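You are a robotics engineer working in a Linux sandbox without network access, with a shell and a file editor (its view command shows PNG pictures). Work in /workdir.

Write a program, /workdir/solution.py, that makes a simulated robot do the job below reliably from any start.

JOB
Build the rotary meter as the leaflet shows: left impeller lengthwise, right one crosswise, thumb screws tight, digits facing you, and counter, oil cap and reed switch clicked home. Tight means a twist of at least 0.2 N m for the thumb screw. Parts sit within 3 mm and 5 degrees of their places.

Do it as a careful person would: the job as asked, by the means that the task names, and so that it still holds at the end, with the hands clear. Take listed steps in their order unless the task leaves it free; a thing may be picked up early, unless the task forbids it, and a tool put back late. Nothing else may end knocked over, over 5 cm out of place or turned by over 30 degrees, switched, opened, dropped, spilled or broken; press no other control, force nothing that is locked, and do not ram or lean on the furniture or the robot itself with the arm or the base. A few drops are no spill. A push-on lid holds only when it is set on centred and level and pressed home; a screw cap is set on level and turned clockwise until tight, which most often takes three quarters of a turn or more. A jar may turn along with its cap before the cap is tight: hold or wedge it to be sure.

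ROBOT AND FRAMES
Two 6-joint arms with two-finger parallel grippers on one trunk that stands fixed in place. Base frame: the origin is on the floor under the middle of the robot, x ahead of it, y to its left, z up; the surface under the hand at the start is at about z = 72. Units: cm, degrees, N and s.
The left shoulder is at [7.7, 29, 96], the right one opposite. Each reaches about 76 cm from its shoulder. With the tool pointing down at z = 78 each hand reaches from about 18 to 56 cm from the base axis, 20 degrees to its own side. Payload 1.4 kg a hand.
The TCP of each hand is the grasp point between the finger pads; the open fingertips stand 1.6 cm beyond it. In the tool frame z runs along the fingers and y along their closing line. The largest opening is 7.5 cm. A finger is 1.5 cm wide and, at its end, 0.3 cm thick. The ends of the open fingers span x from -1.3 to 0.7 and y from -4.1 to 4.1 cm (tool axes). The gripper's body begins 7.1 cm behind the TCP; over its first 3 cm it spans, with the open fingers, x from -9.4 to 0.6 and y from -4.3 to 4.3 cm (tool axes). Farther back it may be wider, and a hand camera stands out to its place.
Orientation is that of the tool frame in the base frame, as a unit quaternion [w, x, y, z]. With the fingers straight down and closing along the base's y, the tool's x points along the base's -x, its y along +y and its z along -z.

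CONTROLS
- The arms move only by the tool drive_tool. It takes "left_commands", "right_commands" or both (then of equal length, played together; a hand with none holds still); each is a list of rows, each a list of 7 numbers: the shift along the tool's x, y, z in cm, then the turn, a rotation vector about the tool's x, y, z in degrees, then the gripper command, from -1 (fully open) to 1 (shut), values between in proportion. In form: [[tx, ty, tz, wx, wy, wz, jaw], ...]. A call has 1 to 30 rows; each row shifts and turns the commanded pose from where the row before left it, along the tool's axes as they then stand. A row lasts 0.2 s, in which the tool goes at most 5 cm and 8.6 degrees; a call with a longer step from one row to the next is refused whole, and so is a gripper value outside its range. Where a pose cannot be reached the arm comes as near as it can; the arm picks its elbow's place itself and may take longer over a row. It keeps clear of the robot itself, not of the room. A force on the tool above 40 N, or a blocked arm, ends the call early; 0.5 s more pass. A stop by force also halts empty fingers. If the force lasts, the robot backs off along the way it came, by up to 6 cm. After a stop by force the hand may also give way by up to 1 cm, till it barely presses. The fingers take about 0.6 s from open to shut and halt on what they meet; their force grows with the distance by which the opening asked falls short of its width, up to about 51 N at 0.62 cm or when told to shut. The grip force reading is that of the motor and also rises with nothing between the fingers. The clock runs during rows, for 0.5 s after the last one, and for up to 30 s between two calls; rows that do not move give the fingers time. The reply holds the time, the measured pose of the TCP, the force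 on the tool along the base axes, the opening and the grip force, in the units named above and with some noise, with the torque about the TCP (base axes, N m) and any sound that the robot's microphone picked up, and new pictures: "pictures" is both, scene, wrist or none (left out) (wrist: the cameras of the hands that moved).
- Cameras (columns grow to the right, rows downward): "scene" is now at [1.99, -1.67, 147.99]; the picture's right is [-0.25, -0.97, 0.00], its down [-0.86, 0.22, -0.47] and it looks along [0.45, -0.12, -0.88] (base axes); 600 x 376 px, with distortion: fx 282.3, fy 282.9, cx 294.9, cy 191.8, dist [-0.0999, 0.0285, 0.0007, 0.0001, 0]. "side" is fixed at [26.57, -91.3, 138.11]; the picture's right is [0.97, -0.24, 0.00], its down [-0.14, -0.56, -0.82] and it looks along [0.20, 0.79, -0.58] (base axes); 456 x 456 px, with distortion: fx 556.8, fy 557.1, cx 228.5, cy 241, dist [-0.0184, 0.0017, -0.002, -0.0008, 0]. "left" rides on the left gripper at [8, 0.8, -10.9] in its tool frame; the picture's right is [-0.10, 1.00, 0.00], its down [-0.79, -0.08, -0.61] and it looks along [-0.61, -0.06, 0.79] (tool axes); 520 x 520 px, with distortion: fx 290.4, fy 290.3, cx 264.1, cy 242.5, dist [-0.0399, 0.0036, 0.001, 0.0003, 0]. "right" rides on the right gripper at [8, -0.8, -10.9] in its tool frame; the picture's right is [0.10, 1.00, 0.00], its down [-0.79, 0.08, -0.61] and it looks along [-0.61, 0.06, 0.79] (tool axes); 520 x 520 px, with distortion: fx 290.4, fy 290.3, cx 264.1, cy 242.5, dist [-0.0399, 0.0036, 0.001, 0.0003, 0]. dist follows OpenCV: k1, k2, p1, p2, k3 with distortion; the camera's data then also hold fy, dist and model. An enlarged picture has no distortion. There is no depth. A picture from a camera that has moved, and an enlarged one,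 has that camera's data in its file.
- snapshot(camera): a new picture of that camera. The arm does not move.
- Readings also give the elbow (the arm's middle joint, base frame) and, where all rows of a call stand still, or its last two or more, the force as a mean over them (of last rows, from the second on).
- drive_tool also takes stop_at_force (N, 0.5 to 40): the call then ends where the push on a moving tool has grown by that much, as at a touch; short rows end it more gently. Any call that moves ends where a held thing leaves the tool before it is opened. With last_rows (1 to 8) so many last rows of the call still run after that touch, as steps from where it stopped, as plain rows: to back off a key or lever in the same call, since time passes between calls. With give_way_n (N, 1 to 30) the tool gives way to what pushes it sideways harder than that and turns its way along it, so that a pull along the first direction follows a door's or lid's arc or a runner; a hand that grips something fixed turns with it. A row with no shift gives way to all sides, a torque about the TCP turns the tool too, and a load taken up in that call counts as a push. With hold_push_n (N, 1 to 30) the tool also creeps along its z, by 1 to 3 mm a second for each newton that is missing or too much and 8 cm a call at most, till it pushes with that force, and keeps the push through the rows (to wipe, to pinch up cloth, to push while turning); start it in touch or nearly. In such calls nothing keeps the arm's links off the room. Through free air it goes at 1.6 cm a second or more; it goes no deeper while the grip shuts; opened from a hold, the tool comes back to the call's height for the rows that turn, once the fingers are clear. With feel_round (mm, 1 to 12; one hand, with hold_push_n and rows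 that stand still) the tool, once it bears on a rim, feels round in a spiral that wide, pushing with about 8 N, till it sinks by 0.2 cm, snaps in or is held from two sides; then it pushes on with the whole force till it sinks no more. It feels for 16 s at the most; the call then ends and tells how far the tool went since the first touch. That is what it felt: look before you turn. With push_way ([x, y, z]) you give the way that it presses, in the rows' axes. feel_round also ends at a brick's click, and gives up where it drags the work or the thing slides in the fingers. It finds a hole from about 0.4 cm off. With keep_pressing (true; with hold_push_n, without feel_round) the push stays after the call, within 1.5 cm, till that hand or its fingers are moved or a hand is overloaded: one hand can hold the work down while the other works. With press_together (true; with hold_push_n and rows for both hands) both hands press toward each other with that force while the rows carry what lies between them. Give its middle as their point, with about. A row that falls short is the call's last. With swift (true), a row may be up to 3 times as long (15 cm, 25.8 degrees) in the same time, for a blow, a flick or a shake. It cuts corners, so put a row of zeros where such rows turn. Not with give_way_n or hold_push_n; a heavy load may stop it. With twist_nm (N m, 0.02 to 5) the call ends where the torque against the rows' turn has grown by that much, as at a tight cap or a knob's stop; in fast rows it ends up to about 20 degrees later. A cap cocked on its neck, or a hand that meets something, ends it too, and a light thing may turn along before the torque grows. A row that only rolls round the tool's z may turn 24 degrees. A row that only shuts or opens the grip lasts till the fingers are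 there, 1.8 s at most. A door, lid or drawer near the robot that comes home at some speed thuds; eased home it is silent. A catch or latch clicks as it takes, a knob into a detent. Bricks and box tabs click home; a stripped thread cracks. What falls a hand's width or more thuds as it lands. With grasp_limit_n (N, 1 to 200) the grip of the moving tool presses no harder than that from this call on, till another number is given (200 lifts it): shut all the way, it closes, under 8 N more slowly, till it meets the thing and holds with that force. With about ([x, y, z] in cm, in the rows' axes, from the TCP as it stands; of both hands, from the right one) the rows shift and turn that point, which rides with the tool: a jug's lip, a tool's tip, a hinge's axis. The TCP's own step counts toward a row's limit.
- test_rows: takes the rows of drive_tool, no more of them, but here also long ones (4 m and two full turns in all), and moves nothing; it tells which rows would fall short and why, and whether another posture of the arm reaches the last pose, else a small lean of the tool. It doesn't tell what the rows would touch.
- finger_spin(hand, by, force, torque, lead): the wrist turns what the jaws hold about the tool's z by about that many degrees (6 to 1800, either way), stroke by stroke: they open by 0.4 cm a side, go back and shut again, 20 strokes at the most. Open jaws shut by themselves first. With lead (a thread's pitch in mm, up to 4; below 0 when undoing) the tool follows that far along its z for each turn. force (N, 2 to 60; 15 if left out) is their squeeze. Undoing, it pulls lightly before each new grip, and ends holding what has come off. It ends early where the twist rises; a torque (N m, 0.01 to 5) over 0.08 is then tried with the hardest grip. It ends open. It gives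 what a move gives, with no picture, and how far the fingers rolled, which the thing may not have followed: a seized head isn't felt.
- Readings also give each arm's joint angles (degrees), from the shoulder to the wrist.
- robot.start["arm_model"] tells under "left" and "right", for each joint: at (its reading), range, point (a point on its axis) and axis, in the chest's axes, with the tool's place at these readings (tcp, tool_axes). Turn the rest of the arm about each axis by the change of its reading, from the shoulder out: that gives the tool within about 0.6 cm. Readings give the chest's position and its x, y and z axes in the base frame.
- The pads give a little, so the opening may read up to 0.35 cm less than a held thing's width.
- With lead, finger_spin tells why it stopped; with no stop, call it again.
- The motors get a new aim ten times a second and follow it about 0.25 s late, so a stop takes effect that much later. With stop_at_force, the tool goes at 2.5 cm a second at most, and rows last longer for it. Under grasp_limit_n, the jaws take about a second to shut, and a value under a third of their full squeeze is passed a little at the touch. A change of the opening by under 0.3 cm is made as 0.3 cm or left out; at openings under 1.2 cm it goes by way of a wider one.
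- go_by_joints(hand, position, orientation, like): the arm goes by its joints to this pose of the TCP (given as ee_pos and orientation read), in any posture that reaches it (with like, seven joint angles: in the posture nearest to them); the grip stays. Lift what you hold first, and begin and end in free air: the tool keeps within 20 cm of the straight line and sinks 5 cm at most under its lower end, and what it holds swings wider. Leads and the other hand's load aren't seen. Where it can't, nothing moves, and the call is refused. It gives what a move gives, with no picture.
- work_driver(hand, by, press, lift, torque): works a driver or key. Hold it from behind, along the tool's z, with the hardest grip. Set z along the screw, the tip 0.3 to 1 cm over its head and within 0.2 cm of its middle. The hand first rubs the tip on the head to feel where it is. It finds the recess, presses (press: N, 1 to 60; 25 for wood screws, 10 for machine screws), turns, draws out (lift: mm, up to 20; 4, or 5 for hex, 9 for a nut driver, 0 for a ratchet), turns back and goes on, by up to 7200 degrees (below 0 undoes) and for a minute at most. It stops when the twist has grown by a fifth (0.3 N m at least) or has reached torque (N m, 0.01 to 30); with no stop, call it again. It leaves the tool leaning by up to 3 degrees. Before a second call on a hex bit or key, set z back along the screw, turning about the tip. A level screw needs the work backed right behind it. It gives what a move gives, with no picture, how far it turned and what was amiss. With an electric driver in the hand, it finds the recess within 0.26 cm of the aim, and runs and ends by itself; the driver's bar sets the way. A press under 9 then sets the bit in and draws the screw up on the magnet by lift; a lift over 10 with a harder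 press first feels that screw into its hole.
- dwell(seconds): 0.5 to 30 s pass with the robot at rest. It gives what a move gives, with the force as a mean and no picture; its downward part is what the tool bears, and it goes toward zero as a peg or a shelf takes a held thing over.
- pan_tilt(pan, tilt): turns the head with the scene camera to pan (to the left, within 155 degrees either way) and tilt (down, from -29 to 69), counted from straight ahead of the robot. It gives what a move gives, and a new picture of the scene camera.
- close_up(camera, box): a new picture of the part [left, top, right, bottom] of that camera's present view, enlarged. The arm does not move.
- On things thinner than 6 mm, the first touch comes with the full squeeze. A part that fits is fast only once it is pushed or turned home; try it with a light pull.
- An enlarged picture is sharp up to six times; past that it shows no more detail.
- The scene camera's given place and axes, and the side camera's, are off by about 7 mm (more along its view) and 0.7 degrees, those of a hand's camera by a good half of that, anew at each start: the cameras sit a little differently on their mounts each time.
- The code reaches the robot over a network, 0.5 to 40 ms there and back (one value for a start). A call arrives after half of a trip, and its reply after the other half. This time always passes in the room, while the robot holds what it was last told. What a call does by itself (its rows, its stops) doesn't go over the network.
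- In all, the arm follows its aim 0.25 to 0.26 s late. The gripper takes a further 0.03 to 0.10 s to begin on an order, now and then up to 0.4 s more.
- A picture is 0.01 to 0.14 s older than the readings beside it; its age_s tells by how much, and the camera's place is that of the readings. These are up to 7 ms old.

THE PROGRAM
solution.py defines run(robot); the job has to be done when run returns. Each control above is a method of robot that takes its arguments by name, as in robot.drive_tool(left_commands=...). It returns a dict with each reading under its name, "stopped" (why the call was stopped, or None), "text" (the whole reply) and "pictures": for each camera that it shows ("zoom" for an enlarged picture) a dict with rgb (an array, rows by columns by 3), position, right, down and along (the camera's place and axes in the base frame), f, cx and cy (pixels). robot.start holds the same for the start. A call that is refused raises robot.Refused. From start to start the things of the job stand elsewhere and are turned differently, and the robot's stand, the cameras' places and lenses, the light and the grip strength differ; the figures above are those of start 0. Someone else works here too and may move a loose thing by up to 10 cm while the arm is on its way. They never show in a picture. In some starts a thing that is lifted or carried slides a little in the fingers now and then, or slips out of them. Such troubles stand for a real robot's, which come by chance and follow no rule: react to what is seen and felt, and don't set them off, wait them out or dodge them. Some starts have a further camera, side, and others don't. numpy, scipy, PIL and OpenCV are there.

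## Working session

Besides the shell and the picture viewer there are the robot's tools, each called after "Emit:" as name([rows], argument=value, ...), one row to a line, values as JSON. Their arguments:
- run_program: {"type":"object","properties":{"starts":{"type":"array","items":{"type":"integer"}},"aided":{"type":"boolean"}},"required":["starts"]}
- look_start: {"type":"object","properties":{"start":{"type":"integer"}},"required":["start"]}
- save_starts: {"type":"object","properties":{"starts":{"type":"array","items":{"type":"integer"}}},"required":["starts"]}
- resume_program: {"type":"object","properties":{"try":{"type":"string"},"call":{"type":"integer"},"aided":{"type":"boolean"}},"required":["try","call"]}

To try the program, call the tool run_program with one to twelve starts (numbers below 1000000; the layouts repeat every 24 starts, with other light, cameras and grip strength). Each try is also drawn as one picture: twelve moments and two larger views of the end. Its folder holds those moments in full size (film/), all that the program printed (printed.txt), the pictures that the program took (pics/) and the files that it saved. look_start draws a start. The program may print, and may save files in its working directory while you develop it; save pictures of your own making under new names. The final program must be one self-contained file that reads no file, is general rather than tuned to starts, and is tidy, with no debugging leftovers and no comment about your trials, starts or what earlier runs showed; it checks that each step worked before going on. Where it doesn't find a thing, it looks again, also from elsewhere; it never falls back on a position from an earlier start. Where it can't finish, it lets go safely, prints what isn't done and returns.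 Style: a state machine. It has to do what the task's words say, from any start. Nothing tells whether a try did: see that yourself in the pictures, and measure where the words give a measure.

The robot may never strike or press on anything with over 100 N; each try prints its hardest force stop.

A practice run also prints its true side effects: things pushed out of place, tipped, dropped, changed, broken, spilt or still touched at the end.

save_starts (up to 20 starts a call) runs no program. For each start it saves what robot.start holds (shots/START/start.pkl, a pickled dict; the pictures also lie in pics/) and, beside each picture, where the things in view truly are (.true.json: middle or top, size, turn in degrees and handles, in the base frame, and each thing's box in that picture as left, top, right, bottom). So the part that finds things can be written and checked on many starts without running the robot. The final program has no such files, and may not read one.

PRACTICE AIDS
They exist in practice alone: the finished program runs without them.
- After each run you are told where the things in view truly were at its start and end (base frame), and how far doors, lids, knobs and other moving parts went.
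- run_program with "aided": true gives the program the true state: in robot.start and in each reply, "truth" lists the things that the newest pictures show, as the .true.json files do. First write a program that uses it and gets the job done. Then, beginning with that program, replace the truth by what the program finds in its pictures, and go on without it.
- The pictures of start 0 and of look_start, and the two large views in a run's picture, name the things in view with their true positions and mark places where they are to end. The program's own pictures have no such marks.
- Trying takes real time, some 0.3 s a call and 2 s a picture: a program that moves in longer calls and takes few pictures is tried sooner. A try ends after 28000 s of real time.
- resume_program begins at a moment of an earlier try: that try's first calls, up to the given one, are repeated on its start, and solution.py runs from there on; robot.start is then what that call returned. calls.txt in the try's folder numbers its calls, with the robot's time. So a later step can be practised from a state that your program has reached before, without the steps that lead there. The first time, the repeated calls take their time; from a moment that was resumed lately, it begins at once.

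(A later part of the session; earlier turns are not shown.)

```bash
cd /workdir && cat src/h_plan.py
```

```text
# ---------------------------------------------------------------------------
# Planning: which hand takes a part how, and by what way it goes
# ---------------------------------------------------------------------------

DOWN = pose(rotation=np.diag([-1.0, 1.0, -1.0]))
YAWS = np.arange(0, 360, 10)
PITCHES = np.arange(-140, 141, 5)
LEAST_ROOM, AMPLE_ROOM = 0.2, 1.2       # between an open finger and the part


class Grasps:
    """All ways to hold a kind of part: one row for each grip and pitch, one column for each yaw.

    spare tells by how much fingers that come from the side may stay back, and still reach past the part's axis.
    """

    def __init__(self, kind):
        rows = [self._row(kind, grip, pitch) for grip in kind.grips for pitch in PITCHES * DEG]
        self.frames, self.widths, self.spare, self.costs = map(np.array, zip(*rows))
        self.period = len(YAWS) // kind.folds if kind.folds else 1

    @staticmethod
    def _row(kind, grip, pitch):
        frames = turn("z", YAWS * DEG) @ grip.frame @ turn("y", -pitch) @ DOWN @ pose(-PINCH)
        skin = apply(inverse(frames), kind.shape.skin[::3])
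        fingers, rest = Hand(grip.width).distances(skin)
        fits = np.where(abs(skin[..., 1]) > grip.width / 2 + 0.1, fingers, 1).min(1) > 0.3
        if grip.pitches:
            fits = grip.pitches[0] <= pitch / DEG <= grip.pitches[1]
        fits &= (rest.min(1) > 1.2) & np.isin(YAWS, grip.yaws or YAWS)
        spare = 0.6 + (0.55 * abs(np.cos(pitch)) - 0.22) / abs(np.sin(pitch)) if abs(pitch) > 44 * DEG else 0.01
        return frames, grip.width, spare, np.where(fits, grip.cost, np.inf)


@functools.cache
def grasps_of(kind):
    return Grasps(kind)


def off_the_table(tools, hand):
    """Tool poses, drawn back along their z as far as it takes for the fingertips to clear the table."""
    sunk = np.maximum(TABLE + 0.03 - apply(tools, hand.tips)[..., 2].min(-1), 0)
    raised = np.array(tools)
    raised[..., :3, 3] += tools[..., :3, 2] * (sunk / np.minimum(tools[..., 2, 2], -0.1))[..., None]
    return raised


def tightness(room, scale):
    """The cost of having only so much room."""
    return np.where(room > 0.02, (scale / np.maximum(room, 0.02)) ** 2, np.inf)


class Clutter:
    """What stands on the table, as points of its skin; shunned are tool poses at which something has failed."""

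    CELL, CORNER, CELLS = 0.5, np.array([-40.0, -100.0]), (300, 400)

    def __init__(self, points, shunned=()):
        self.points, self.shunned = points, shunned
        heights = np.full(self.CELLS, TABLE, np.float32)
        heights[:int((DECK_FRONT + 1 - self.CORNER[0]) / self.CELL)] = DECK_TOP + 1
        np.maximum.at(heights, self._cells(points), points[:, 2])
        self.tops = cv2.morphologyEx(heights, cv2.MORPH_CLOSE, np.ones((5, 5), np.uint8))
        self.heights = cv2.dilate(heights, cv2.getStructuringElement(cv2.MORPH_ELLIPSE, (11, 11)))

    def including(self, points):
        return Clutter(np.vstack([self.points, points]), self.shunned)

    def _cells(self, points):
        cells = np.clip((points[..., :2] - self.CORNER) / self.CELL, 0, np.subtract(self.CELLS, 1)).astype(int)
        return cells[..., 0], cells[..., 1]

    def height_near(self, points):
        return self.heights[self._cells(points)]

    def covers(self, points):
        return self.tops[self._cells(points)] > np.maximum(points[..., 2], TABLE + 0.3)

    def blockage(self, eyes, targets):
        """For about how many cm each line of sight runs through things."""
        return self.covers(np.linspace(targets, eyes, 50)[4:]).mean(0) * length(eyes - targets)

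    def clearances(self, tools, hand):
        """For each tool pose and the way down to it, the room round the fingers and round the rest of the hand."""
        away = self.points - tools[:, :3, 3].mean(0)
        near = self.points[length(away[:, :2]) < 19]
        rooms = np.full(len(tools), 9.0), apply(tools, hand.corners)[..., 2].min(1) - TABLE
        for rise in (0.0, 2.5):
            distances = hand.distances(apply(inverse(tools), near - rise * UP).astype(np.float32))
            rooms = [np.minimum(room, gaps.min(1, initial=9)) for room, gaps in zip(rooms, distances)]
            near = near[near[:, 2] > tools[:, 2, 3].min()]
        return rooms

    def room(self, points, above=0.2):
        """How far, seen from above, points lie from all that rises higher than so much over the table."""
        return KDTree(self.points[self.points[:, 2] > TABLE + above, :2]).query(points[..., :2])[0]

    def opening(self, tool, width):
        """How wide to open the fingers round a part: as wide as the things next to it allow."""
        room = self.clearances(tool[None], Hand(width + 2 * LEAST_ROOM))[0][0]
        most = AMPLE_ROOM if abs(tool[2, 1]) < 0.1 else 1.5 * LEAST_ROOM
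        return min(width + 2 * np.clip(LEAST_ROOM + 0.6 * room, LEAST_ROOM, most), WIDEST)

    def route(self, arm, goal, clearance=2.0):
        """Joints from where the arm is to the goal's, raised over whatever lies between."""
        linkage = arm.linkage
        tools = linkage.tool(np.linspace(arm.joints, goal, 60))
        hands = [Hand(width, linkage.mirror) for width in (arm.width, WIDEST * (1 - arm.jaw) / 2)]
        points = np.vstack([part for hand in hands for part in (hand.tips, hand.corners)])
        if arm.held:
            points = np.vstack([points, apply(arm.held.frame, arm.held.shape.skin[::5])])
        swept = apply(tools, points)
        level = tools[:, 2, 3] + np.maximum((self.height_near(swept) + clearance - swept[..., 2]).max(1), 0)
        level = maximum_filter1d(level, 15)
        raised = tools.copy()
        raised[:, 2, 3] = np.minimum(np.maximum.accumulate(level), np.maximum.accumulate(level[::-1])[::-1])
        return timed(linkage, linkage.joints(np.array([tools[0], *raised, tools[-1]])), 14 if arm.held else 19)


def timed(linkage, path, speed):
    """Rows along a path of joints, with a soft start and end; speed is in cm/s."""
    tools = linkage.tool(path)
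    gaps = np.array([gap_between(a, b) for a, b in zip(tools, tools[1:])])
    run = np.r_[0, np.cumsum(np.maximum(length(gaps[:, :3]), 25 * length(gaps[:, 3:])))]
    steps = np.convolve(np.ones(1 + int(run[-1] / (0.2 * speed))), (1, 3, 3, 2, 0.7))
    marks = np.cumsum(steps) / steps.sum() * run[-1]
    return np.array([np.interp(marks, run, angles) for angles in path.T]).T


class Access:
    """The cost of each grasp, by each arm, of a part at a frame, to which the hand goes down from rise above.

    The room that a row of grasps has among the clutter is counted in only when that row is checked.
    """

    def __init__(self, arms, clutter, kind, frame, rise):
        self.arms, self.clutter, self.grasps, self.rise = arms, clutter, grasps_of(kind), rise
        self.tools = frame @ self.grasps.frames
        self.costs = np.full((len(arms), *self.grasps.costs.shape), np.inf)
        self.checked = set()
        usable = np.isfinite(self.grasps.costs) & (self.tools[..., 2, 2] < -0.2)
        tools = self.tools[usable]
        pitch, lean = -np.arcsin(tools[:, 2, :2].T) / DEG
        awkward = self.grasps.costs[usable] / 2 + ((pitch - 8) / 50) ** 2 + (lean / 25) ** 2
        for tool in clutter.shunned:
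            awkward += 1.5 * np.exp(-(((tools - tool) * (3, 3, 3, 0.3)) ** 2).sum((1, 2)))
        for arm, costs in zip(arms, self.costs):
            margin = np.minimum(arm.margin(tools), arm.margin(shift(z=rise) @ tools))
            cramped = np.where(margin > 0, 1.5 * np.exp(-abs(margin) / (10 * DEG)), np.inf)
            stretched = (np.maximum(60 - arm.linkage.joints(tools)[:, 2] / DEG, 0) / 14) ** 2
            costs[usable] = awkward + cramped + stretched

    def check(self, side, row):
        """Tells whether the row was still to be checked."""
        costs = self.costs[side, row]
        usable = np.isfinite(costs)
        if (side, row) in self.checked or not usable.any():
            return False
        self.checked.add((side, row))
        hand = Hand(self.grasps.widths[row] + 2 * LEAST_ROOM, self.arms[side].linkage.mirror)
        tools = off_the_table(self.tools[row, usable], hand)
        drawn_back = length((tools - self.tools[row, usable])[:, :3, 3]) / self.grasps.spare[row]
        tips = apply(tools, hand.tips)[..., 2].min(1) - TABLE
        fingers, rest = self.clutter.clearances(tools, hand)
        looking = shift(z=max(self.rise - 2.3, 0.2)) @ tools
        hidden = self.clutter.blockage(apply(looking, hand.camera[:3, 3]), apply(looking, PINCH))
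        costs[usable] += (np.where(drawn_back < 1, 3 * drawn_back ** 2, np.inf) + np.clip(2 * hidden - 1, 0, 6)
                          + tightness(tips + 0.05, 0.08) + tightness(fingers, 0.25) + tightness(rest, 0.9))
        return True

    def least(self):
        while self.check(*np.unravel_index(self.costs.argmin(), self.costs.shape)[:2]):
            pass
        return self.costs.min()


@dataclass
class Plan:
    """A hand takes a part with the tool at grasp in the part's frame, and sets it at a place, turned by spin."""

    cost: float
    arm: Arm
    part: Thing
    grasp: np.ndarray
    width: float
    place: Place
    spin: np.ndarray
    sweep: np.ndarray = None    # or it shoves the part there, with the tool at these poses in the part's frame


def cheapest(plans):
    return min(plans, key=lambda plan: plan.cost)


def plan_strokes(arms, clutter, meter, screw, place):
    """The hold at which each stroke on a screw begins, and the angle that the hand can turn from there."""
    access = Access(arms, clutter, screw.kind, meter @ place.frame, 2.5)
    columns = range(3, 13)
    while True:
        totals = np.array([sum(np.roll(access.costs, k, 2) for k in range(count + 1)) / (count + 1) + 30 / count
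                           for count in columns])
        widest, side, row, first = np.unravel_index(totals.argmin(), totals.shape)
        if not access.check(side, row):
            break
    spin = turn("z", yaw_of(inverse(meter) @ screw.pose))
    grasp = inverse(spin) @ access.grasps.frames[row, first]
    plan = Plan(totals.min(), arms[side], screw, grasp, access.grasps.widths[row], place, spin)
    return plan, YAWS[columns[widest]] * DEG


class Planner:
    """Finds the cheapest way to bring a part to a place: at once, or by first moving it to where it is handier."""

    DETOUR, SHOVE = 3.0, 2.0

    def __init__(self, arms, clutter, meter, part):
        self.arms, self.clutter, self.meter, self.part = arms, clutter, meter, part
        self.grasps = grasps_of(part.kind)
        self.taking = Access(arms, clutter, part.kind, part.pose, 2.5)

    def plan(self, place):
        setting = self._access(place)
        best = self._best(self.taking, setting, place)
        if best.cost > self.DETOUR + self.taking.least() + setting.least() + 0.7:
            best = cheapest([best, *self._detours(setting, place)])
        trouble = self.taking.least() if np.isfinite(best.cost) else np.inf
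        shoves = self._shoves() if trouble > self.SHOVE + 1 else ()
        return cheapest([shove for shove in shoves if shove.cost < trouble] or [best])

    def _shoves(self):
        """Ways to swing the part round with the closed fingers. Their cost counts in that of taking it then."""
        for lever, way in itertools.product(self.part.kind.levers, (-1, 1)):
            end, pivot = apply(self.part.pose, (lever.end, lever.pivot))
            if max(end[2], pivot[2]) < TABLE + 1.5:
                start = end - way * (lever.half_width + 1.6) * unit(np.cross(UP, end - pivot))
                swings = pose(pivot) @ turn("z", way * np.arange(0, 121, 15) * DEG) @ pose(-pivot)
                yield from self._swings(swings @ self.part.pose, apply(swings, np.r_[start[:2], TABLE + 1.0]))

    def _swings(self, frames, spots):
        """The fingers begin a step short of the part, so they go a step farther than it does."""
        kind, clutter = self.part.kind, self.clutter
        skins = apply(frames, kind.shape.skin)
        taking = [min(Access(self.arms, clutter, kind, frame, 2.5).least(), 20) for frame in frames]
        pushing = [Access(self.arms, clutter.including(skin), SPOT, pose(spot), 2.5) for skin, spot in zip(skins, spots)]
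        for end in range(2, len(frames) - 1):
            while True:
                total = np.mean([access.costs for access in pushing[:end + 2]], 0)
                side, row, column = np.unravel_index(total.argmin(), total.shape)
                if not any([access.check(side, row) for access in pushing[:end + 2]]):
                    break
            cost = self.SHOVE + total.min() / 2 + np.mean(taking[end - 1:end + 2])
            cost += 40 * clutter.covers(skins[:end + 1]).mean(1).max()
            sweep = inverse(self.part.pose) @ [access.tools[row, column] for access in pushing[:end + 2]]
            place = Place("mat", kind, inverse(self.meter) @ frames[end])
            yield Plan(cost, self.arms[side], self.part, sweep[0], 0.0, place, np.eye(4), sweep)

    def _detours(self, setting, place):
        """Ways by a spare place, until one is found that can hardly be bettered."""
        least = self.DETOUR + self.taking.least() + setting.least()
        best = np.inf
        for count, spare in enumerate(self._spare_places()):
            if best <= least + 1 + 0.05 * count:
                return
            resting = self._access(spare)
            detour = self._best(self.taking, resting, spare)
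            detour.cost += self.DETOUR + self._best(resting, setting, place).cost
            best = min(best, detour.cost)
            yield detour

    def _access(self, place):
        frame = shift(z=place.drop) @ self.meter @ place.frame
        return Access(self.arms, self.clutter, place.kind, frame, place.entry + 1.5)

    def _best(self, taking, setting, place):
        """Grasps that differ by a turn after which the part looks the same are one and the same hold."""
        period = self.grasps.period
        ends = [end.costs.reshape(*end.costs.shape[:2], -1, period) for end in (taking, setting)]
        while True:
            total = ends[0].min(2) + ends[1].min(2)
            side, row, phase = np.unravel_index(total.argmin(), total.shape)
            if not (taking.check(side, row) or setting.check(side, row)):
                break
        first, last = (costs[side, row, :, phase].argmin() * period + phase for costs in ends)
        return Plan(total.min(), self.arms[side], self.part, self.grasps.frames[row, first], self.grasps.widths[row],
                    place, turn("z", (YAWS[last] - YAWS[first]) * DEG))

    def _spare_places(self):
        """Empty holes of the rack, then free spots of the mat that both hands reach well."""
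        kind, room = self.part.kind, self.clutter.room
        for hole in kind.holes:
            if room(apply(self.meter, hole), RACK_TOP + 0.5) > length(kind.shape.corners[:, :2]).max() + 0.5:
                yield Place("rack", kind, shift(*hole), ((RACK_TOP - hole[2], 0),))
        spots = np.array(list(itertools.product(range(-28, 29, 2), range(-18, 13, 2), (0,))))
        points = apply(self.meter, spots)
        awkward = np.max([abs(length((points - arm.linkage.base)[:, :2]) - 40) for arm in self.arms], 0)
        awkward += 5 * np.maximum(kind.shape.radius + 3 - room(points), 0)
        rest = kind.rests[bool(kind.holes)]
        for _ in range(5):
            spot = spots[awkward.argmin()]
            awkward[length(spots - spot) < 7] = np.inf
            for frame in turn("z", np.arange(0, 360, 30 if rest.lying or kind.folds else 360) * DEG) @ rest.frame:
                frame = pose(spot - apply(frame, kind.shape.middle) * (1, 1, 0)) @ frame
                if room(apply(self.meter @ frame, kind.shape.skin)).min() > 1.2:
                    yield Place("mat", kind, frame, leeway=0.6, push=0)
```

```bash
cd /workdir && cat src/j_transfer.py src/k_job.py
```

```text
# ---------------------------------------------------------------------------
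# One hand at work on one part
# ---------------------------------------------------------------------------

class Handling:
    """Gets the fingers round a part and off it again, and sees whether it sits at its place."""

    def __init__(self, scene, plan):
        self.scene, self.plan = scene, plan
        self.arm, self.part, self.place = plan.arm, plan.part, plan.place
        self.opening = WIDEST

    @property
    def holding(self):
        return abs(self.arm.width - self.plan.width) < 0.45 and self.arm.width > 0.15

    @property
    def seat(self):
        return self.scene.pose_of(self.place) @ self.plan.spin

    def goal(self):
        """Where the tool is bound for."""
        return self._tool_at_part()

    def _tool_at_part(self):
        return off_the_table(self.part.pose @ self.plan.grasp, Hand(self.opening))

    def _descent(self, goal, point):
        exact = self.part.kind.folds or abs(self.plan.grasp[2, 2]) < 0.8
        return Descent(self.arm, goal, point, roll=bool(exact))

    def _overhang(self, tool):
        """By how much the part rises over the fingertips."""
        return self.part.corners[:, 2].max() - apply(tool, Hand(self.opening).tips)[:, 2].min()

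    def _look_at_part(self, margin=0.8, slack=0.25):
        turned = self.part.pose[:3, :3]
        return self.scene.look_at(self.arm, self.part, margin, doubt((slack, slack, 0.05), (1, 1, 13 * slack), turned))

    def _insist_on_part(self):
        if not self._look_at_part():
            raise Mishap(f"the {self.part.kind.name} is no longer where it was")

    def _look_at_place(self):
        if self.place in LEAFLET_STEPS and not self.scene.look_at_meter(self.arm.camera):
            raise Mishap("the hand's camera does not see the meter")
        if self.place.name == "rack":
            self.scene.look_at(self.arm, self.scene.rack)

    def approach(self):
        """Hovers over the part. Tells whether it shows there."""
        arm, part = self.arm, self.part
        self.scene.make_way_for(arm)
        arm.anchor()
        self.opening = self.scene.clutter(part).opening(part.pose @ self.plan.grasp, self.plan.width)
        arm.open_to(self.plan.width + 2 * AMPLE_ROOM)
        descent = self._descent(self._tool_at_part, PINCH)
        self.scene.travel(arm, descent.ideal(self._overhang(self._tool_at_part()) + 2.2))
        return self._look_at_part(1.8, 0.6)

    def surround(self):
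        """Lowers the open fingers to both sides of the part; with little room, they line up over its top first."""
        descent, top = self._descent(self._tool_at_part, PINCH), self._overhang(self._tool_at_part())
        room, via = (self.opening - self.plan.width) / 2, []
        self.arm.open_to(self.opening)
        descent.square(top + 1.7, 0, 1.5)
        if room < 0.9 * AMPLE_ROOM:
            descent.line_up(top, 0.7, self._insist_on_part, 0.07 + 0.25 * room)
            via = [descent.dipped(top - 0.2)]
        above = min(0.5, 0.1 + room) / (1 + 3 * length(descent.way[:2]))
        descent.line_up(0, above, self._insist_on_part, 0.1, *(via or [descent.plumb(top + 0.3)]))
        for _ in range(3):
            if descent.height > 0.13:
                self.arm.ease(descent.dipped(0))
        if descent.height > 0.35:
            raise Mishap(f"the fingers do not get down to the {self.part.kind.name}")

    def rise(self, height, point=PINCH, pace=0.9):
        start = self.arm.pose
        self.arm.ease(self._descent(lambda: start, point).plumb(height), pace=pace)

    def withdraw(self):
        self.rise(max(self._overhang(self.arm.pose), 0) + 1.2)

    def gap_to_seat(self):
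        """Looks for the part at its place, and at the gates over it. Gives its shift and turn from there."""
        scene, part = self.scene, self.part
        self._look_at_place()
        for height in (0, *(height for height, _ in self.place.gates[::-1])):
            frame = shift(z=height) @ inverse(scene.meter.pose) @ self.seat
            part.put(frame, doubt((0.06, 0.06, 0.15), (1.5, 1.5, 3)), scene.meter)
            if scene.look_at(self.arm, part, 1.2, doubt((0.15, 0.15, 0.6), (3, 3, 6))):
                return gap_between(self.seat, part.pose)
        return None

    def is_seated(self, gap):
        turned = abs(gap[5]) if self.part.kind.folds else 0
        high = 0.25 if self.place.drop or self.place.thread else 0.38
        return length(gap[:2]) < 0.27 and gap[2] < high and length(gap[3:5]) < 4.5 * DEG and turned < 4 * DEG


class Shove(Handling):
    """Swings a long part round on the table, with the closed fingers."""

    def sweep(self):
        arm, descent = self.arm, self._descent(self._tool_at_part, PINCH)
        self.opening = 0.0
        arm.work_fingers(self.opening)
        descent.line_up(0, 0.3, self._look_at_part, 0.25, descent.plumb(2))
        path = arm.linkage.joints(self.part.pose @ self.plan.sweep)
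        self.part.frame, self.part.found = self.place.frame, False
        arm.follow(timed(arm.linkage, np.vstack([arm.joints, path]), 3), free=False)
        arm.ease((arm.joints + path[-2]) / 2)
        self.rise(3.5)


def likeliest_spot(sight, misses):
    """Where to try next for a gate that was not at some spots. Pictures tell least along the line of sight."""
    def catches(spot):
        return np.exp(-(length(spots - spot) / 0.14) ** 4)

    spots = np.mgrid[-0.5:0.5:21j, -0.5:0.5:21j].reshape(2, -1).T
    spread = 0.1 ** 2 * np.eye(2) + 0.2 ** 2 * np.outer(sight, sight)
    odds = (1 + (spots @ np.linalg.inv(spread) * spots).sum(1)) ** -2.0
    for miss in misses:
        odds *= 1 - 0.9 * catches(miss)
    return spots[(catches(spots[:, None]) @ odds).argmax()]


class Transfer(Handling):
    """Takes a part and sets it at a place."""

    TRIES_AT_A_GATE = 8

    def __init__(self, scene, plan):
        super().__init__(scene, plan)
        self.hop = (0, 0)
        self.origin = None      # the tool's pose where it took the part
        self.lifts = 0

    def goal(self):
        return self._tool_at_place() if self.arm.held else self._tool_at_part()

    def _tool_at_place(self):
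        return shift(*self.hop) @ self.seat @ inverse(self.part.frame)

    def _setting(self, level=0.0):
        return self._descent(self._tool_at_place, apply(self.part.frame, level * UP))

    def _slip(self, size):
        """By how much the part may shift and turn about the point where it is pinched."""
        change = adjoint(inverse(self.part.frame) @ pose(PINCH))
        return size ** 2 * change @ doubt((0.06, 0.06, 0.06), (1.5, 2, 2)) @ change.T

    def _look_at_held(self):
        looks = (self.scene.look_at(self.arm, self.part, 0.25 * size, self._slip(size)) for size in (3, 8))
        if not self.holding or not any(looks):
            raise Mishap(f"the {self.part.kind.name} is not in the fingers as it was")

    def _look_at_both(self):
        self._look_at_held()
        self._look_at_place()

    def grip(self):
        arm, part = self.arm, self.part
        arm.work_fingers(0)
        if not self.holding:
            raise Mishap(f"the fingers missed the {part.kind.name}")
        part.hand_to(arm)
        part.built, arm.held, self.origin = None, part, arm.pose
        part.frame[1, 3] -= apply(part.frame @ self.plan.grasp, PINCH)[1]
        part.loosen(self._slip(1))

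    def lift(self):
        self.lifts += 1
        self.rise(2.5, self.part.frame[:3, 3], 0.6)
        self._look_at_held()

    def carry(self):
        place = self.place
        self.hop = (0, 0)
        self.scene.travel(self.arm, self._setting().ideal(place.clear + 2, place.entry / 2))
        self.part.loosen(self._slip(0.3))
        self._look_at_both()

    def insert(self):
        place = self.place
        self._setting().square(place.clear + 1.6, 0.6 * place.entry, 1.0)
        for height, level in place.gates:
            self._thread(height, level)
        self.hop = (0, 0)
        if not place.clicks:
            self._sink()
        if place.play:
            self._centre()

    def _sink(self):
        place, arm, descent = self.place, self.arm, self._setting()
        for _ in range(3):
            if descent.height > place.drop + 0.15:
                arm.ease(descent.plumb(place.drop or -0.2), pace=0.45, free=False)
            if place.push and descent.height > place.drop + min(place.leeway, 0.6):
                arm.press(place.push, descent.point, 2)
            if descent.height < place.drop + place.leeway:
                return
        raise Mishap(f"the {place.kind.name} sticks {descent.height:.1f} cm above its place")

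    def _centre(self):
        """Eases a piece up again, till it has been set down in the middle of its play."""
        descent = self._setting()
        tolerance = 0.3 if self.place.clicks else 0.09
        for count in range(3):
            self._look_at_both()
            gap, level = gap_between(self.seat, self.part.pose), descent.height
            if max(length(gap[:2]) / tolerance, abs(gap[5]) / (1.2 * DEG)) < 1.2 + 0.4 * count:
                return
            descent.line_up(level + 0.05, 0.3, self._look_at_both, tolerance)
            self.arm.ease(descent.dipped(level - 0.2), pace=0.45, free=False)

    def _thread(self, height, level):
        """Gets a level of the part through the gate at a height. Past the first gate it can't be swung aside."""
        place, arm = self.place, self.arm
        descent, misses = self._setting(level), []
        while len(misses) < self.TRIES_AT_A_GATE:
            self.hop = likeliest_spot(unit(apply(self.part.pose, level * UP) - arm.camera.pose[:3, 3])[:2], misses)
            if height == place.entry:
                descent.line_up(height, 0.7, self._look_at_both, 0.07)
            else:
                arm.ease(descent.plumb(height + 0.5), pace=0.6)
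                self._look_at_both()
                descent.trim(descent.height, 0.08, 3)
            arm.heard_click = False
            first = descent.dipped(height - 0.4) if height == place.entry else descent.plumb(height)
            arm.ease(first, descent.plumb(height - 0.85), free=False)
            if descent.height > height - 0.3:
                arm.press(min(place.push, 3), descent.point, 0 if place.kind is SCREW else 2)
            if descent.height < height - 0.3:
                return
            misses.append(apply(self.part.pose - self.seat, level * UP)[:2])
            arm.ease(descent.plumb(height + 1.0))
        raise Mishap(f"the {place.kind.name} does not go in")

    def press_home(self):
        place, arm, descent = self.place, self.arm, self._setting()
        if place.clicks:
            for force in itertools.takewhile(lambda _: not arm.heard_click, (10, 15, 22, 30)):
                arm.press(force, descent.point)
        elif place.push and not place.drop and descent.height > 0.08:
            arm.press(place.push, descent.point)
        arm.relax()
        if place.clicks and not arm.heard_click:
            raise Mishap(f"the {place.kind.name} does not click home")

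    def disown(self):
        self.part.hand_to(self.scene.meter)
        self.arm.held = None

    def release(self):
        self.opening = max(self.scene.clutter().opening(self.arm.pose, self.plan.width), 1.5)
        self.disown()
        self.arm.work_fingers(self.opening)
        self.withdraw()

    def put_back(self):
        descent = self._descent(lambda: self.origin, PINCH)
        self.scene.travel(self.arm, descent.ideal(3))
        self.arm.ease(descent.plumb(0), pace=0.45, free=False)
        self.release()

    def tamp(self):
        """Presses a ring down its shaft, with a fingertip on each side of the shaft."""
        part, arm = self.part, self.arm
        tips = Hand(0).tips.mean(0)
        tool = pose(2 * part.shape.middle, self.plan.grasp[:3, :3]) @ pose(-tips)
        descent = self._descent(lambda: part.pose @ tool, tips)
        descent.line_up(0.3, 0.5, self._insist_on_part, 0.1)
        arm.work_fingers(1.3)
        arm.ease(descent.plumb(-0.4), pace=0.45, free=False)
        arm.press(7, tips, 1)
        arm.work_fingers(self.opening)
        self.withdraw()


class Tightening(Handling):
    """Turns a thumb screw down, stroke by stroke. The grip is limited, so that the fingers slip before it strips."""

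    PITCH, GRIP, TIGHT = 0.1, 38, 0.3       # cm, N, N m

    def __init__(self, scene, plan, sweep):
        super().__init__(scene, plan)
        self.sweep = sweep

    def _stroke(self, height, end, **options):
        """Turns the hand about the screw, up to a clockwise angle from where the strokes begin."""
        arm = self.arm
        start = -yaw_of(inverse(self.seat) @ arm.pose @ inverse(self.plan.grasp))
        tools = shift(z=height) @ self.seat @ turn("z", -np.linspace(start, end, 20)[1:]) @ self.plan.grasp
        path = timed(arm.linkage, np.vstack([arm.joints, arm.linkage.joints(tools)]), 17)
        arm.follow([arm.joints] * 2 + list(path), rest=1, free=False, **options)

    def _turn(self, height):
        """One stroke clockwise. Gives the twist that is read at its end."""
        self.arm.open_to(0)
        try:
            self._stroke(height, self.sweep, grasp_limit_n=self.GRIP, twist_nm=self.TIGHT)
        except Stopped:
            if not re.search("twist|torque", self.arm.reply["stopped"] or ""):
                raise
            return np.inf
        if not self.holding:
            raise Mishap("the fingers have slipped off the thumb screw")
        return self.arm.reading("wrist_torque")[2]

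    def turn_down(self):
        """Tells whether the twist has risen in two strokes running, or in three where that comes early."""
        sinks = self.PITCH * self.sweep / (2 * np.pi)
        height = np.clip(gap_between(self.seat, self.part.pose)[2], 0, self.place.thread)
        easy, hard = [0.1], 0
        for _ in range(int((height + 0.5) / sinks)):
            twist = self._turn(height)
            hard = hard + 1 if twist > np.median(easy) + 0.8 * self.TIGHT else 0
            if hard == 2 + (height > 0.15):
                return True
            if hard:
                self.arm.work_fingers(self.plan.width + 1.6)
            else:
                easy.append(twist)
                height = max(height - sinks, 0)
                self.arm.open_to(self.plan.width + 1.6)
            self._stroke(height, 0)
        return False

    def release(self):
        self.arm.work_fingers(self.opening, grasp_limit_n=UNLIMITED_GRIP)
        self.withdraw()


# ---------------------------------------------------------------------------
# The job, as a state machine
# ---------------------------------------------------------------------------

State = enum.Enum("State", "FIND_METER SURVEY CALIBRATE CHOOSE SEARCH APPROACH SHOVE GRASP LIFT CARRY INSERT PRESS "
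                           "TIGHTEN RELEASE CHECK TAMP RECOVER PUT_BACK GIVE_UP FINISH DONE")


class Job:
    """Each state is a method of the same name, which returns the next state."""

    MOST_SETBACKS = 8       # for each step of the leaflet

    def __init__(self, robot):
        self.robot, self.scene = robot, Scene(robot)
        self.steps = list(LEAFLET_STEPS)
        self.setbacks = 0
        self.work = None

    def run(self, state=State.FIND_METER):
        after_mishap = {State.GIVE_UP: State.FINISH, State.FINISH: State.DONE}
        while state is not State.DONE:
            try:
                state = getattr(self, state.name.lower())()
            except (Mishap, self.robot.Refused) as mishap:
                state = after_mishap.get(state) or self._set_back(mishap, State.RECOVER)
        if self.steps:
            print("Not done:", ", ".join(place.name for place in self.steps))

    def _set_back(self, reason, state, weight=1.0):
        print(f"Setback: {reason}")
        self.setbacks += weight
        return state if self.setbacks < self.MOST_SETBACKS else State.GIVE_UP

    def find_meter(self):
        for arm in self.scene.arms:
            self.scene.park(arm)
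        return State.SURVEY if self.scene.find_meter() else State.GIVE_UP

    def survey(self):
        self.scene.survey()
        return State.CALIBRATE

    def calibrate(self):
        for arm in self.scene.arms:
            self.scene.calibrate(arm)
        return State.CHOOSE

    def choose(self):
        scene, place, meter = self.scene, self.steps[0], self.scene.meter.pose
        parts = [part for part in scene.things() if part.kind is place.kind and (place.thread or not part.built)]
        parts = [part for part in parts if length((part.frame - place.frame)[:2, 3]) < 1] or parts
        self.work = None
        if not parts:
            return State.SEARCH
        if place.thread:
            work = Tightening(scene, *plan_strokes(scene.arms, scene.clutter(parts[0]), meter, parts[0], place))
        else:
            for part in parts:
                if part.doubtful:
                    scene.look_again(part)
            plan = cheapest([Planner(scene.arms, scene.clutter(part), meter, part).plan(place) for part in parts])
            work = Transfer(scene, plan) if plan.sweep is None else Shove(scene, plan)
        if not np.isfinite(work.plan.cost):
            return self._set_back(f"no hand gets at the {place.kind.name}", State.SURVEY, 4)
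        self.work = work
        return State.APPROACH

    def search(self):
        kind = self.steps[0].kind
        self.work = None
        if self.scene.seek(kind):
            return State.CHOOSE
        return self._set_back(f"a {kind.name} is not to be seen", State.CHOOSE, 4)

    def approach(self):
        part = self.work.part
        before = part.pose
        if not self.work.approach():
            if part.built:
                raise Mishap(f"the {part.kind.name} does not show")
            self.scene.forget(part)
            return self._set_back(f"the {part.kind.name} is not where it was seen", State.SEARCH)
        gap = gap_between(before, part.pose)
        if length(gap[:3]) > 0.8 or length(gap[3:6 if part.kind.folds else 5]) > 8 * DEG:
            return self._set_back(f"the {part.kind.name} lies a little differently", State.CHOOSE, 0.3)
        return State.SHOVE if isinstance(self.work, Shove) else State.GRASP

    def shove(self):
        self.work.sweep()
        return self._set_back(f"the {self.work.part.kind.name} had to be turned round first", State.SEARCH, 0.5)

    def grasp(self):
        self.work.surround()
        if self.work.place.thread:
            return State.TIGHTEN
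        self.work.grip()
        return State.LIFT

    def lift(self):
        self.work.lift()
        return State.CARRY

    def carry(self):
        self.work.carry()
        return State.INSERT

    def insert(self):
        self.work.insert()
        return State.PRESS

    def press(self):
        self.work.press_home()
        return State.RELEASE

    def tighten(self):
        if not self.work.turn_down():
            raise Mishap("the thumb screw does not get tight")
        return State.RELEASE

    def release(self):
        self.work.release()
        return State.CHECK

    def check(self):
        work, place, part = self.work, self.work.place, self.work.part
        gap = work.gap_to_seat()
        if gap is None:
            part.found = bool(part.built)
            return self._set_back(f"the {part.kind.name} is not where it was let go", State.SEARCH)
        if place is not self.steps[0]:
            return self._set_back(f"the {part.kind.name} has to be taken anew", State.CHOOSE, 0.5)
        if not work.is_seated(gap):
            tamps = part.kind is BEARING and length(gap[:2]) < 0.3 and gap[2] < 1.3 and self.setbacks % 3 < 2
            return self._set_back(f"the {place.name} does not sit right", State.TAMP if tamps else State.CHOOSE)
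        part.built = place
        self.steps.pop(0)
        self.setbacks = 0
        self.scene.shunned.clear()
        return State.CHOOSE if self.steps else State.FINISH

    def tamp(self):
        self.work.tamp()
        return State.CHECK

    def recover(self):
        scene, work = self.scene, self.work
        if not work:
            return State.CALIBRATE if scene.meter.found else State.FIND_METER
        scene.shunned += [work.arm.pose, work.goal()]
        if not work.arm.held:
            work.arm.work_fingers(work.opening, grasp_limit_n=UNLIMITED_GRIP)
            work.withdraw()
            return State.CHOOSE
        if work.holding:
            return State.LIFT if work.lifts < 2 else State.PUT_BACK
        work.disown()
        if length((work.part.pose - work.seat)[:2, 3]) > 1.5:
            return State.SURVEY
        work.arm.work_fingers(work.opening)
        work.withdraw()
        return State.CHECK

    def put_back(self):
        self.work.put_back()
        return State.CHOOSE

    def give_up(self):
        if self.work and self.work.arm.held:
            self.work.rise(2.5)
            self.work.put_back()
        elif self.work:
            self.work.arm.work_fingers(self.work.opening)
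        return State.FINISH

    def finish(self):
        for arm in self.scene.arms:
            self.scene.park(arm)
        return State.DONE


def run(robot):
    Job(robot).run()
```

```bash
cd /workdir && cat sk3.py sk5.py plan.py psum.py ckl.py
```

```text
from ckl import *
import numpy as np
m,job=ckload('023_34','618');s=job.scene;DEG=m.DEG
t=[p for p in s.things() if p.kind.name=='reed switch'][0]
P=m.Planner(s.arms,s.clutter(t),s.meter.pose,t);pl=job.steps[0]
se=P._access(pl);print(se.least(),P._best(P.taking,se,pl).cost)
for sp in list(P._spare_places())[:14]:
    r=P._access(sp);print(sp.name,sp.frame[:3,3].round(1),r.least(),P._best(P.taking,r,sp).cost,P._best(r,se,pl).cost)
print([(p.kind.name,p.frame[:3,3].round(1)) for p in s.things()])
from plan import *
rng=np.random.default_rng(0)
def setup(s,name,pick):
    B,known,st=layout(s);arms=[FA(st,h) for h in('left','right')];T=[FT(KIND[n],B@f) for n,f in known]
    t=max([t for t in T if t.kind.name==name],key=pick)
    for pl in LEAFLET_STEPS:
        o=[o for o in T if o.kind is pl.kind and not o.built and o is not t]
        if pl.thread: continue
        if not o: break
        o[0].pose=B@pl.frame;o[0].built=True
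    return arms,Clutter(np.vstack([apply(o.pose,o.shape.skin) for o in T if o is not t])),B,t
far=lambda t:t.pose[0,3]+5*tilt_of(t.pose)
def slack(arm,cl,t,tools,w):
    "min over: reach to spare (cm), rooms"
    hand=Hand(w+.4,arm.linkage.mirror);k=arm.linkage
    q=k.joints(tools);m=np.minimum(q-k.LOW,k.HIGH-q)[:,[0,1,3,4,5]].min(1)*5
    L=lambda e:np.sqrt(26.4**2+25.22**2+2*26.4*25.22*np.cos(e-13.76*DEG))
    reach=L(24*DEG)-L(q[:,2])-length((k.tool(q)-tools)[:,:3,3])
    tips=apply(tools,hand.tips)[...,2].min(1)-TABLE
    s=np.minimum.reduce([m,reach,tips*8+.3]);ok=s>max(-1,np.percentile(s,70));r=np.full((3,len(s)),-9.)
    if ok.any():
        r[0,ok],r[1,ok]=cl.clearances(tools[ok],hand)
        skin=apply(inverse(tools[ok])@t.pose,t.shape.skin[::3]);f,_=Hand(w).distances(skin)
        r[2,ok]=np.where(abs(skin[...,1])>w/2+.5,f,1).min(1)
    return np.minimum.reduce([s,r[0]*2,r[1],r[2]*4]),np.c_[reach,tips,r.T,q/DEG]
if __name__=='__main__':
  for s in(1,3):
    arms,cl,B,t=setup(s,'impeller',far);print('==',s,t.pose[:3,3])
    fam={'shaft':(.78,lambda u:shift(z=7.3+1.6*u),1),'stub':(.78,lambda u:shift(z=.0+.1*u),1),'body':(4.6,lambda u:shift(z=2.8+1.6*u)@turn('z',np.pi/2),0)}
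    for x in(-1,1): fam['lobe%d'%x]=(4.07,lambda u,x=x:shift(x*(1.7+.4*u),0,2.83)@turn('x',-np.pi/2),0)
    for name,(w,F,rnd) in fam.items():
      for sk in(0,10):
        for arm in arms:
            sc=np.array([1,np.pi,np.pi*rnd,sk*DEG,sk*DEG]);best=(-9,)
            for flip in (0,np.pi):
                X=rng.uniform(-1,1,(1500 if rnd else 200,5))
                for it in range(5):
                    P=X*sc;tools=t.pose@turn('z',P[:,2])@np.array([F(u) for u in P[:,0]])@turn('z',flip)@turn('y',-P[:,1])@DOWN@turn('x',P[:,3])@turn('z',P[:,4])@pose(-PINCH)
                    v,info=slack(arm,cl,t,tools,w);o=np.argsort(-v)[:6]
                    if v[o[0]]>best[0]: best=(v[o[0]],P[o[0]]/[1,DEG,DEG,DEG,DEG],info[o[0]])
                    X=np.clip(np.repeat(X[o],20,0)+rng.normal(size=(120,5))*[.3,.02,.02,.3,.3]*.7**it,-1,1)
            if best[0]>-.3: print(name,sk,arm.side,'%.2f'%best[0],best[1].round(1),best[2][:5],best[2][5:].round())
from dev import *
import os
class FA:
    def __init__(s,st,h): s.linkage=Linkage(st,h);s.side=h;s.offsets=np.zeros(6)
    margin=Arm.margin
class FT:
    def __init__(s,k,T): s.kind=k;s.shape=k.shape;s.pose=T;s.built=False
def layout(s):
    fn=f'/workdir/lay/lay{s}.pkl'
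    if s>11:
        d=glob.glob(f'runs/01[56]_start{s}')[0];return (*pickle.load(open(glob.glob(d+'/lay*.pkl')[0],'rb')),load(d)[0][3])
    if not os.path.exists(fn):
        p=surveyed(s);known=[(BODY,np.eye(4)),(RACK,np.eye(4)),(NEIGHBOURS,np.eye(4))]
        known.append((LEAFLET,Search(p,p.T,FIGURE).finds(Patch((12,20,0),(16,10),(STANDING,),range(-10,11,10)))[0].frame))
        for t in p.truth:
            if t['name'] not in KIND: continue
            k=KIND[t['name']];c=apply(inverse(p.B),t['centre'])
            if t['tilt']<10: f=inverse(p.B)@pose([*t['centre'][:2],t['foot_top_z'][0]])@turn('z',t['yaw']*DEG)
            else: f=Search(p,p.T,k).finds(Patch((*c[:2],0),(1,1),k.rests),lambda f:abs(tilt_of(f.frame)/DEG-t['tilt'])<10)[0].frame
            known.append((k,f))
        pickle.dump((p.B,[(k.name,f) for k,f in known],load(p.dir)[0][3]),open(fn,'wb'));surveyed.cache_clear()
    return pickle.load(open(fn,'rb'))
def check(s,B,known,st):
    arms=[FA(st,h) for h in('left','right')];T=[FT(KIND[n],B@f) for n,f in known];out=[];t0=time.time()
    for pl in LEAFLET_STEPS:
        if pl.thread:
            t=min([t for t in T if t.kind is SCREW],key=lambda t:length((t.pose-B@pl.frame)[:3,3]))
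            p,sw=plan_strokes(arms,Clutter(np.vstack([apply(o.pose,o.shape.skin) for o in T if o is not t])),B,t,pl)
            out.append('T %s%.1f p%d sw%d'%(p.arm.side[0].upper(),p.cost,180-tilt_of(p.part.pose@p.grasp)/DEG,sw/DEG+.5));continue
        for i in range(4):
            P=[Planner(arms,Clutter(np.vstack([apply(o.pose,o.shape.skin) for o in T if o is not t])),B,t).plan(pl) for t in T if t.kind is pl.kind and not t.built]
            if not P: out.append('NONE '+pl.kind.name);break
            p=min(P,key=lambda p:p.cost)
            tool=B@p.place.frame@p.spin@p.grasp
            out.append('%s %s%.1f p%d/%d%s'%(pl.kind.name.split()[-1][:3],p.arm.side[0].upper(),p.cost,180-tilt_of(p.part.pose@p.grasp)/DEG,180-tilt_of(tool)/DEG,'' if p.place is pl else ' ->'+p.place.name if p.sweep is None else ' SHOVE %d'%(gap_between(p.part.pose,B@p.place.frame)[5]/DEG)))
            p.part.pose=B@p.place.frame
            if p.place is pl: p.part.built=True;break
    print(s,'%.0fs'%(time.time()-t0),'|'.join(out),flush=True)
if __name__=='__main__':
    for s in map(int,sys.argv[1:]): check(s,*layout(s))
import sys,re
for l in [*open('/tmp/pa.txt'),*open('/tmp/pb.txt')]:
    a=l.split(' ',2);print(a[0],a[1],'|'.join(x.strip() for x in a[2].split('|') if 'NONE' in x or float(re.search(r' [LR](\S+)',x)[1])>3.4 or 'SHOVE' in x))
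# from ckl import *; m,job=ckload('019_9','178_choose')  (run's own code, or src=path)
import sys,glob,os,types,pickle
sys.path.insert(0,'/workdir')
def ckload(run,name,src=None):
    d=os.path.abspath(glob.glob('/workdir/runs/'+run.replace('_','_start'))[0]);os.makedirs('/tmp/ckw',exist_ok=True);os.chdir('/tmp/ckw')
    m=types.ModuleType('sol');sys.modules['sol']=m;exec(open(src or d+'/solution.py').read(),m.__dict__)
    class R: n=0;last={}
    m.G_.robot=R();job,st=m.ck_load(R(),glob.glob(d+'/ck/'+name+'*')[0]);os.chdir('/workdir');return m,job
```

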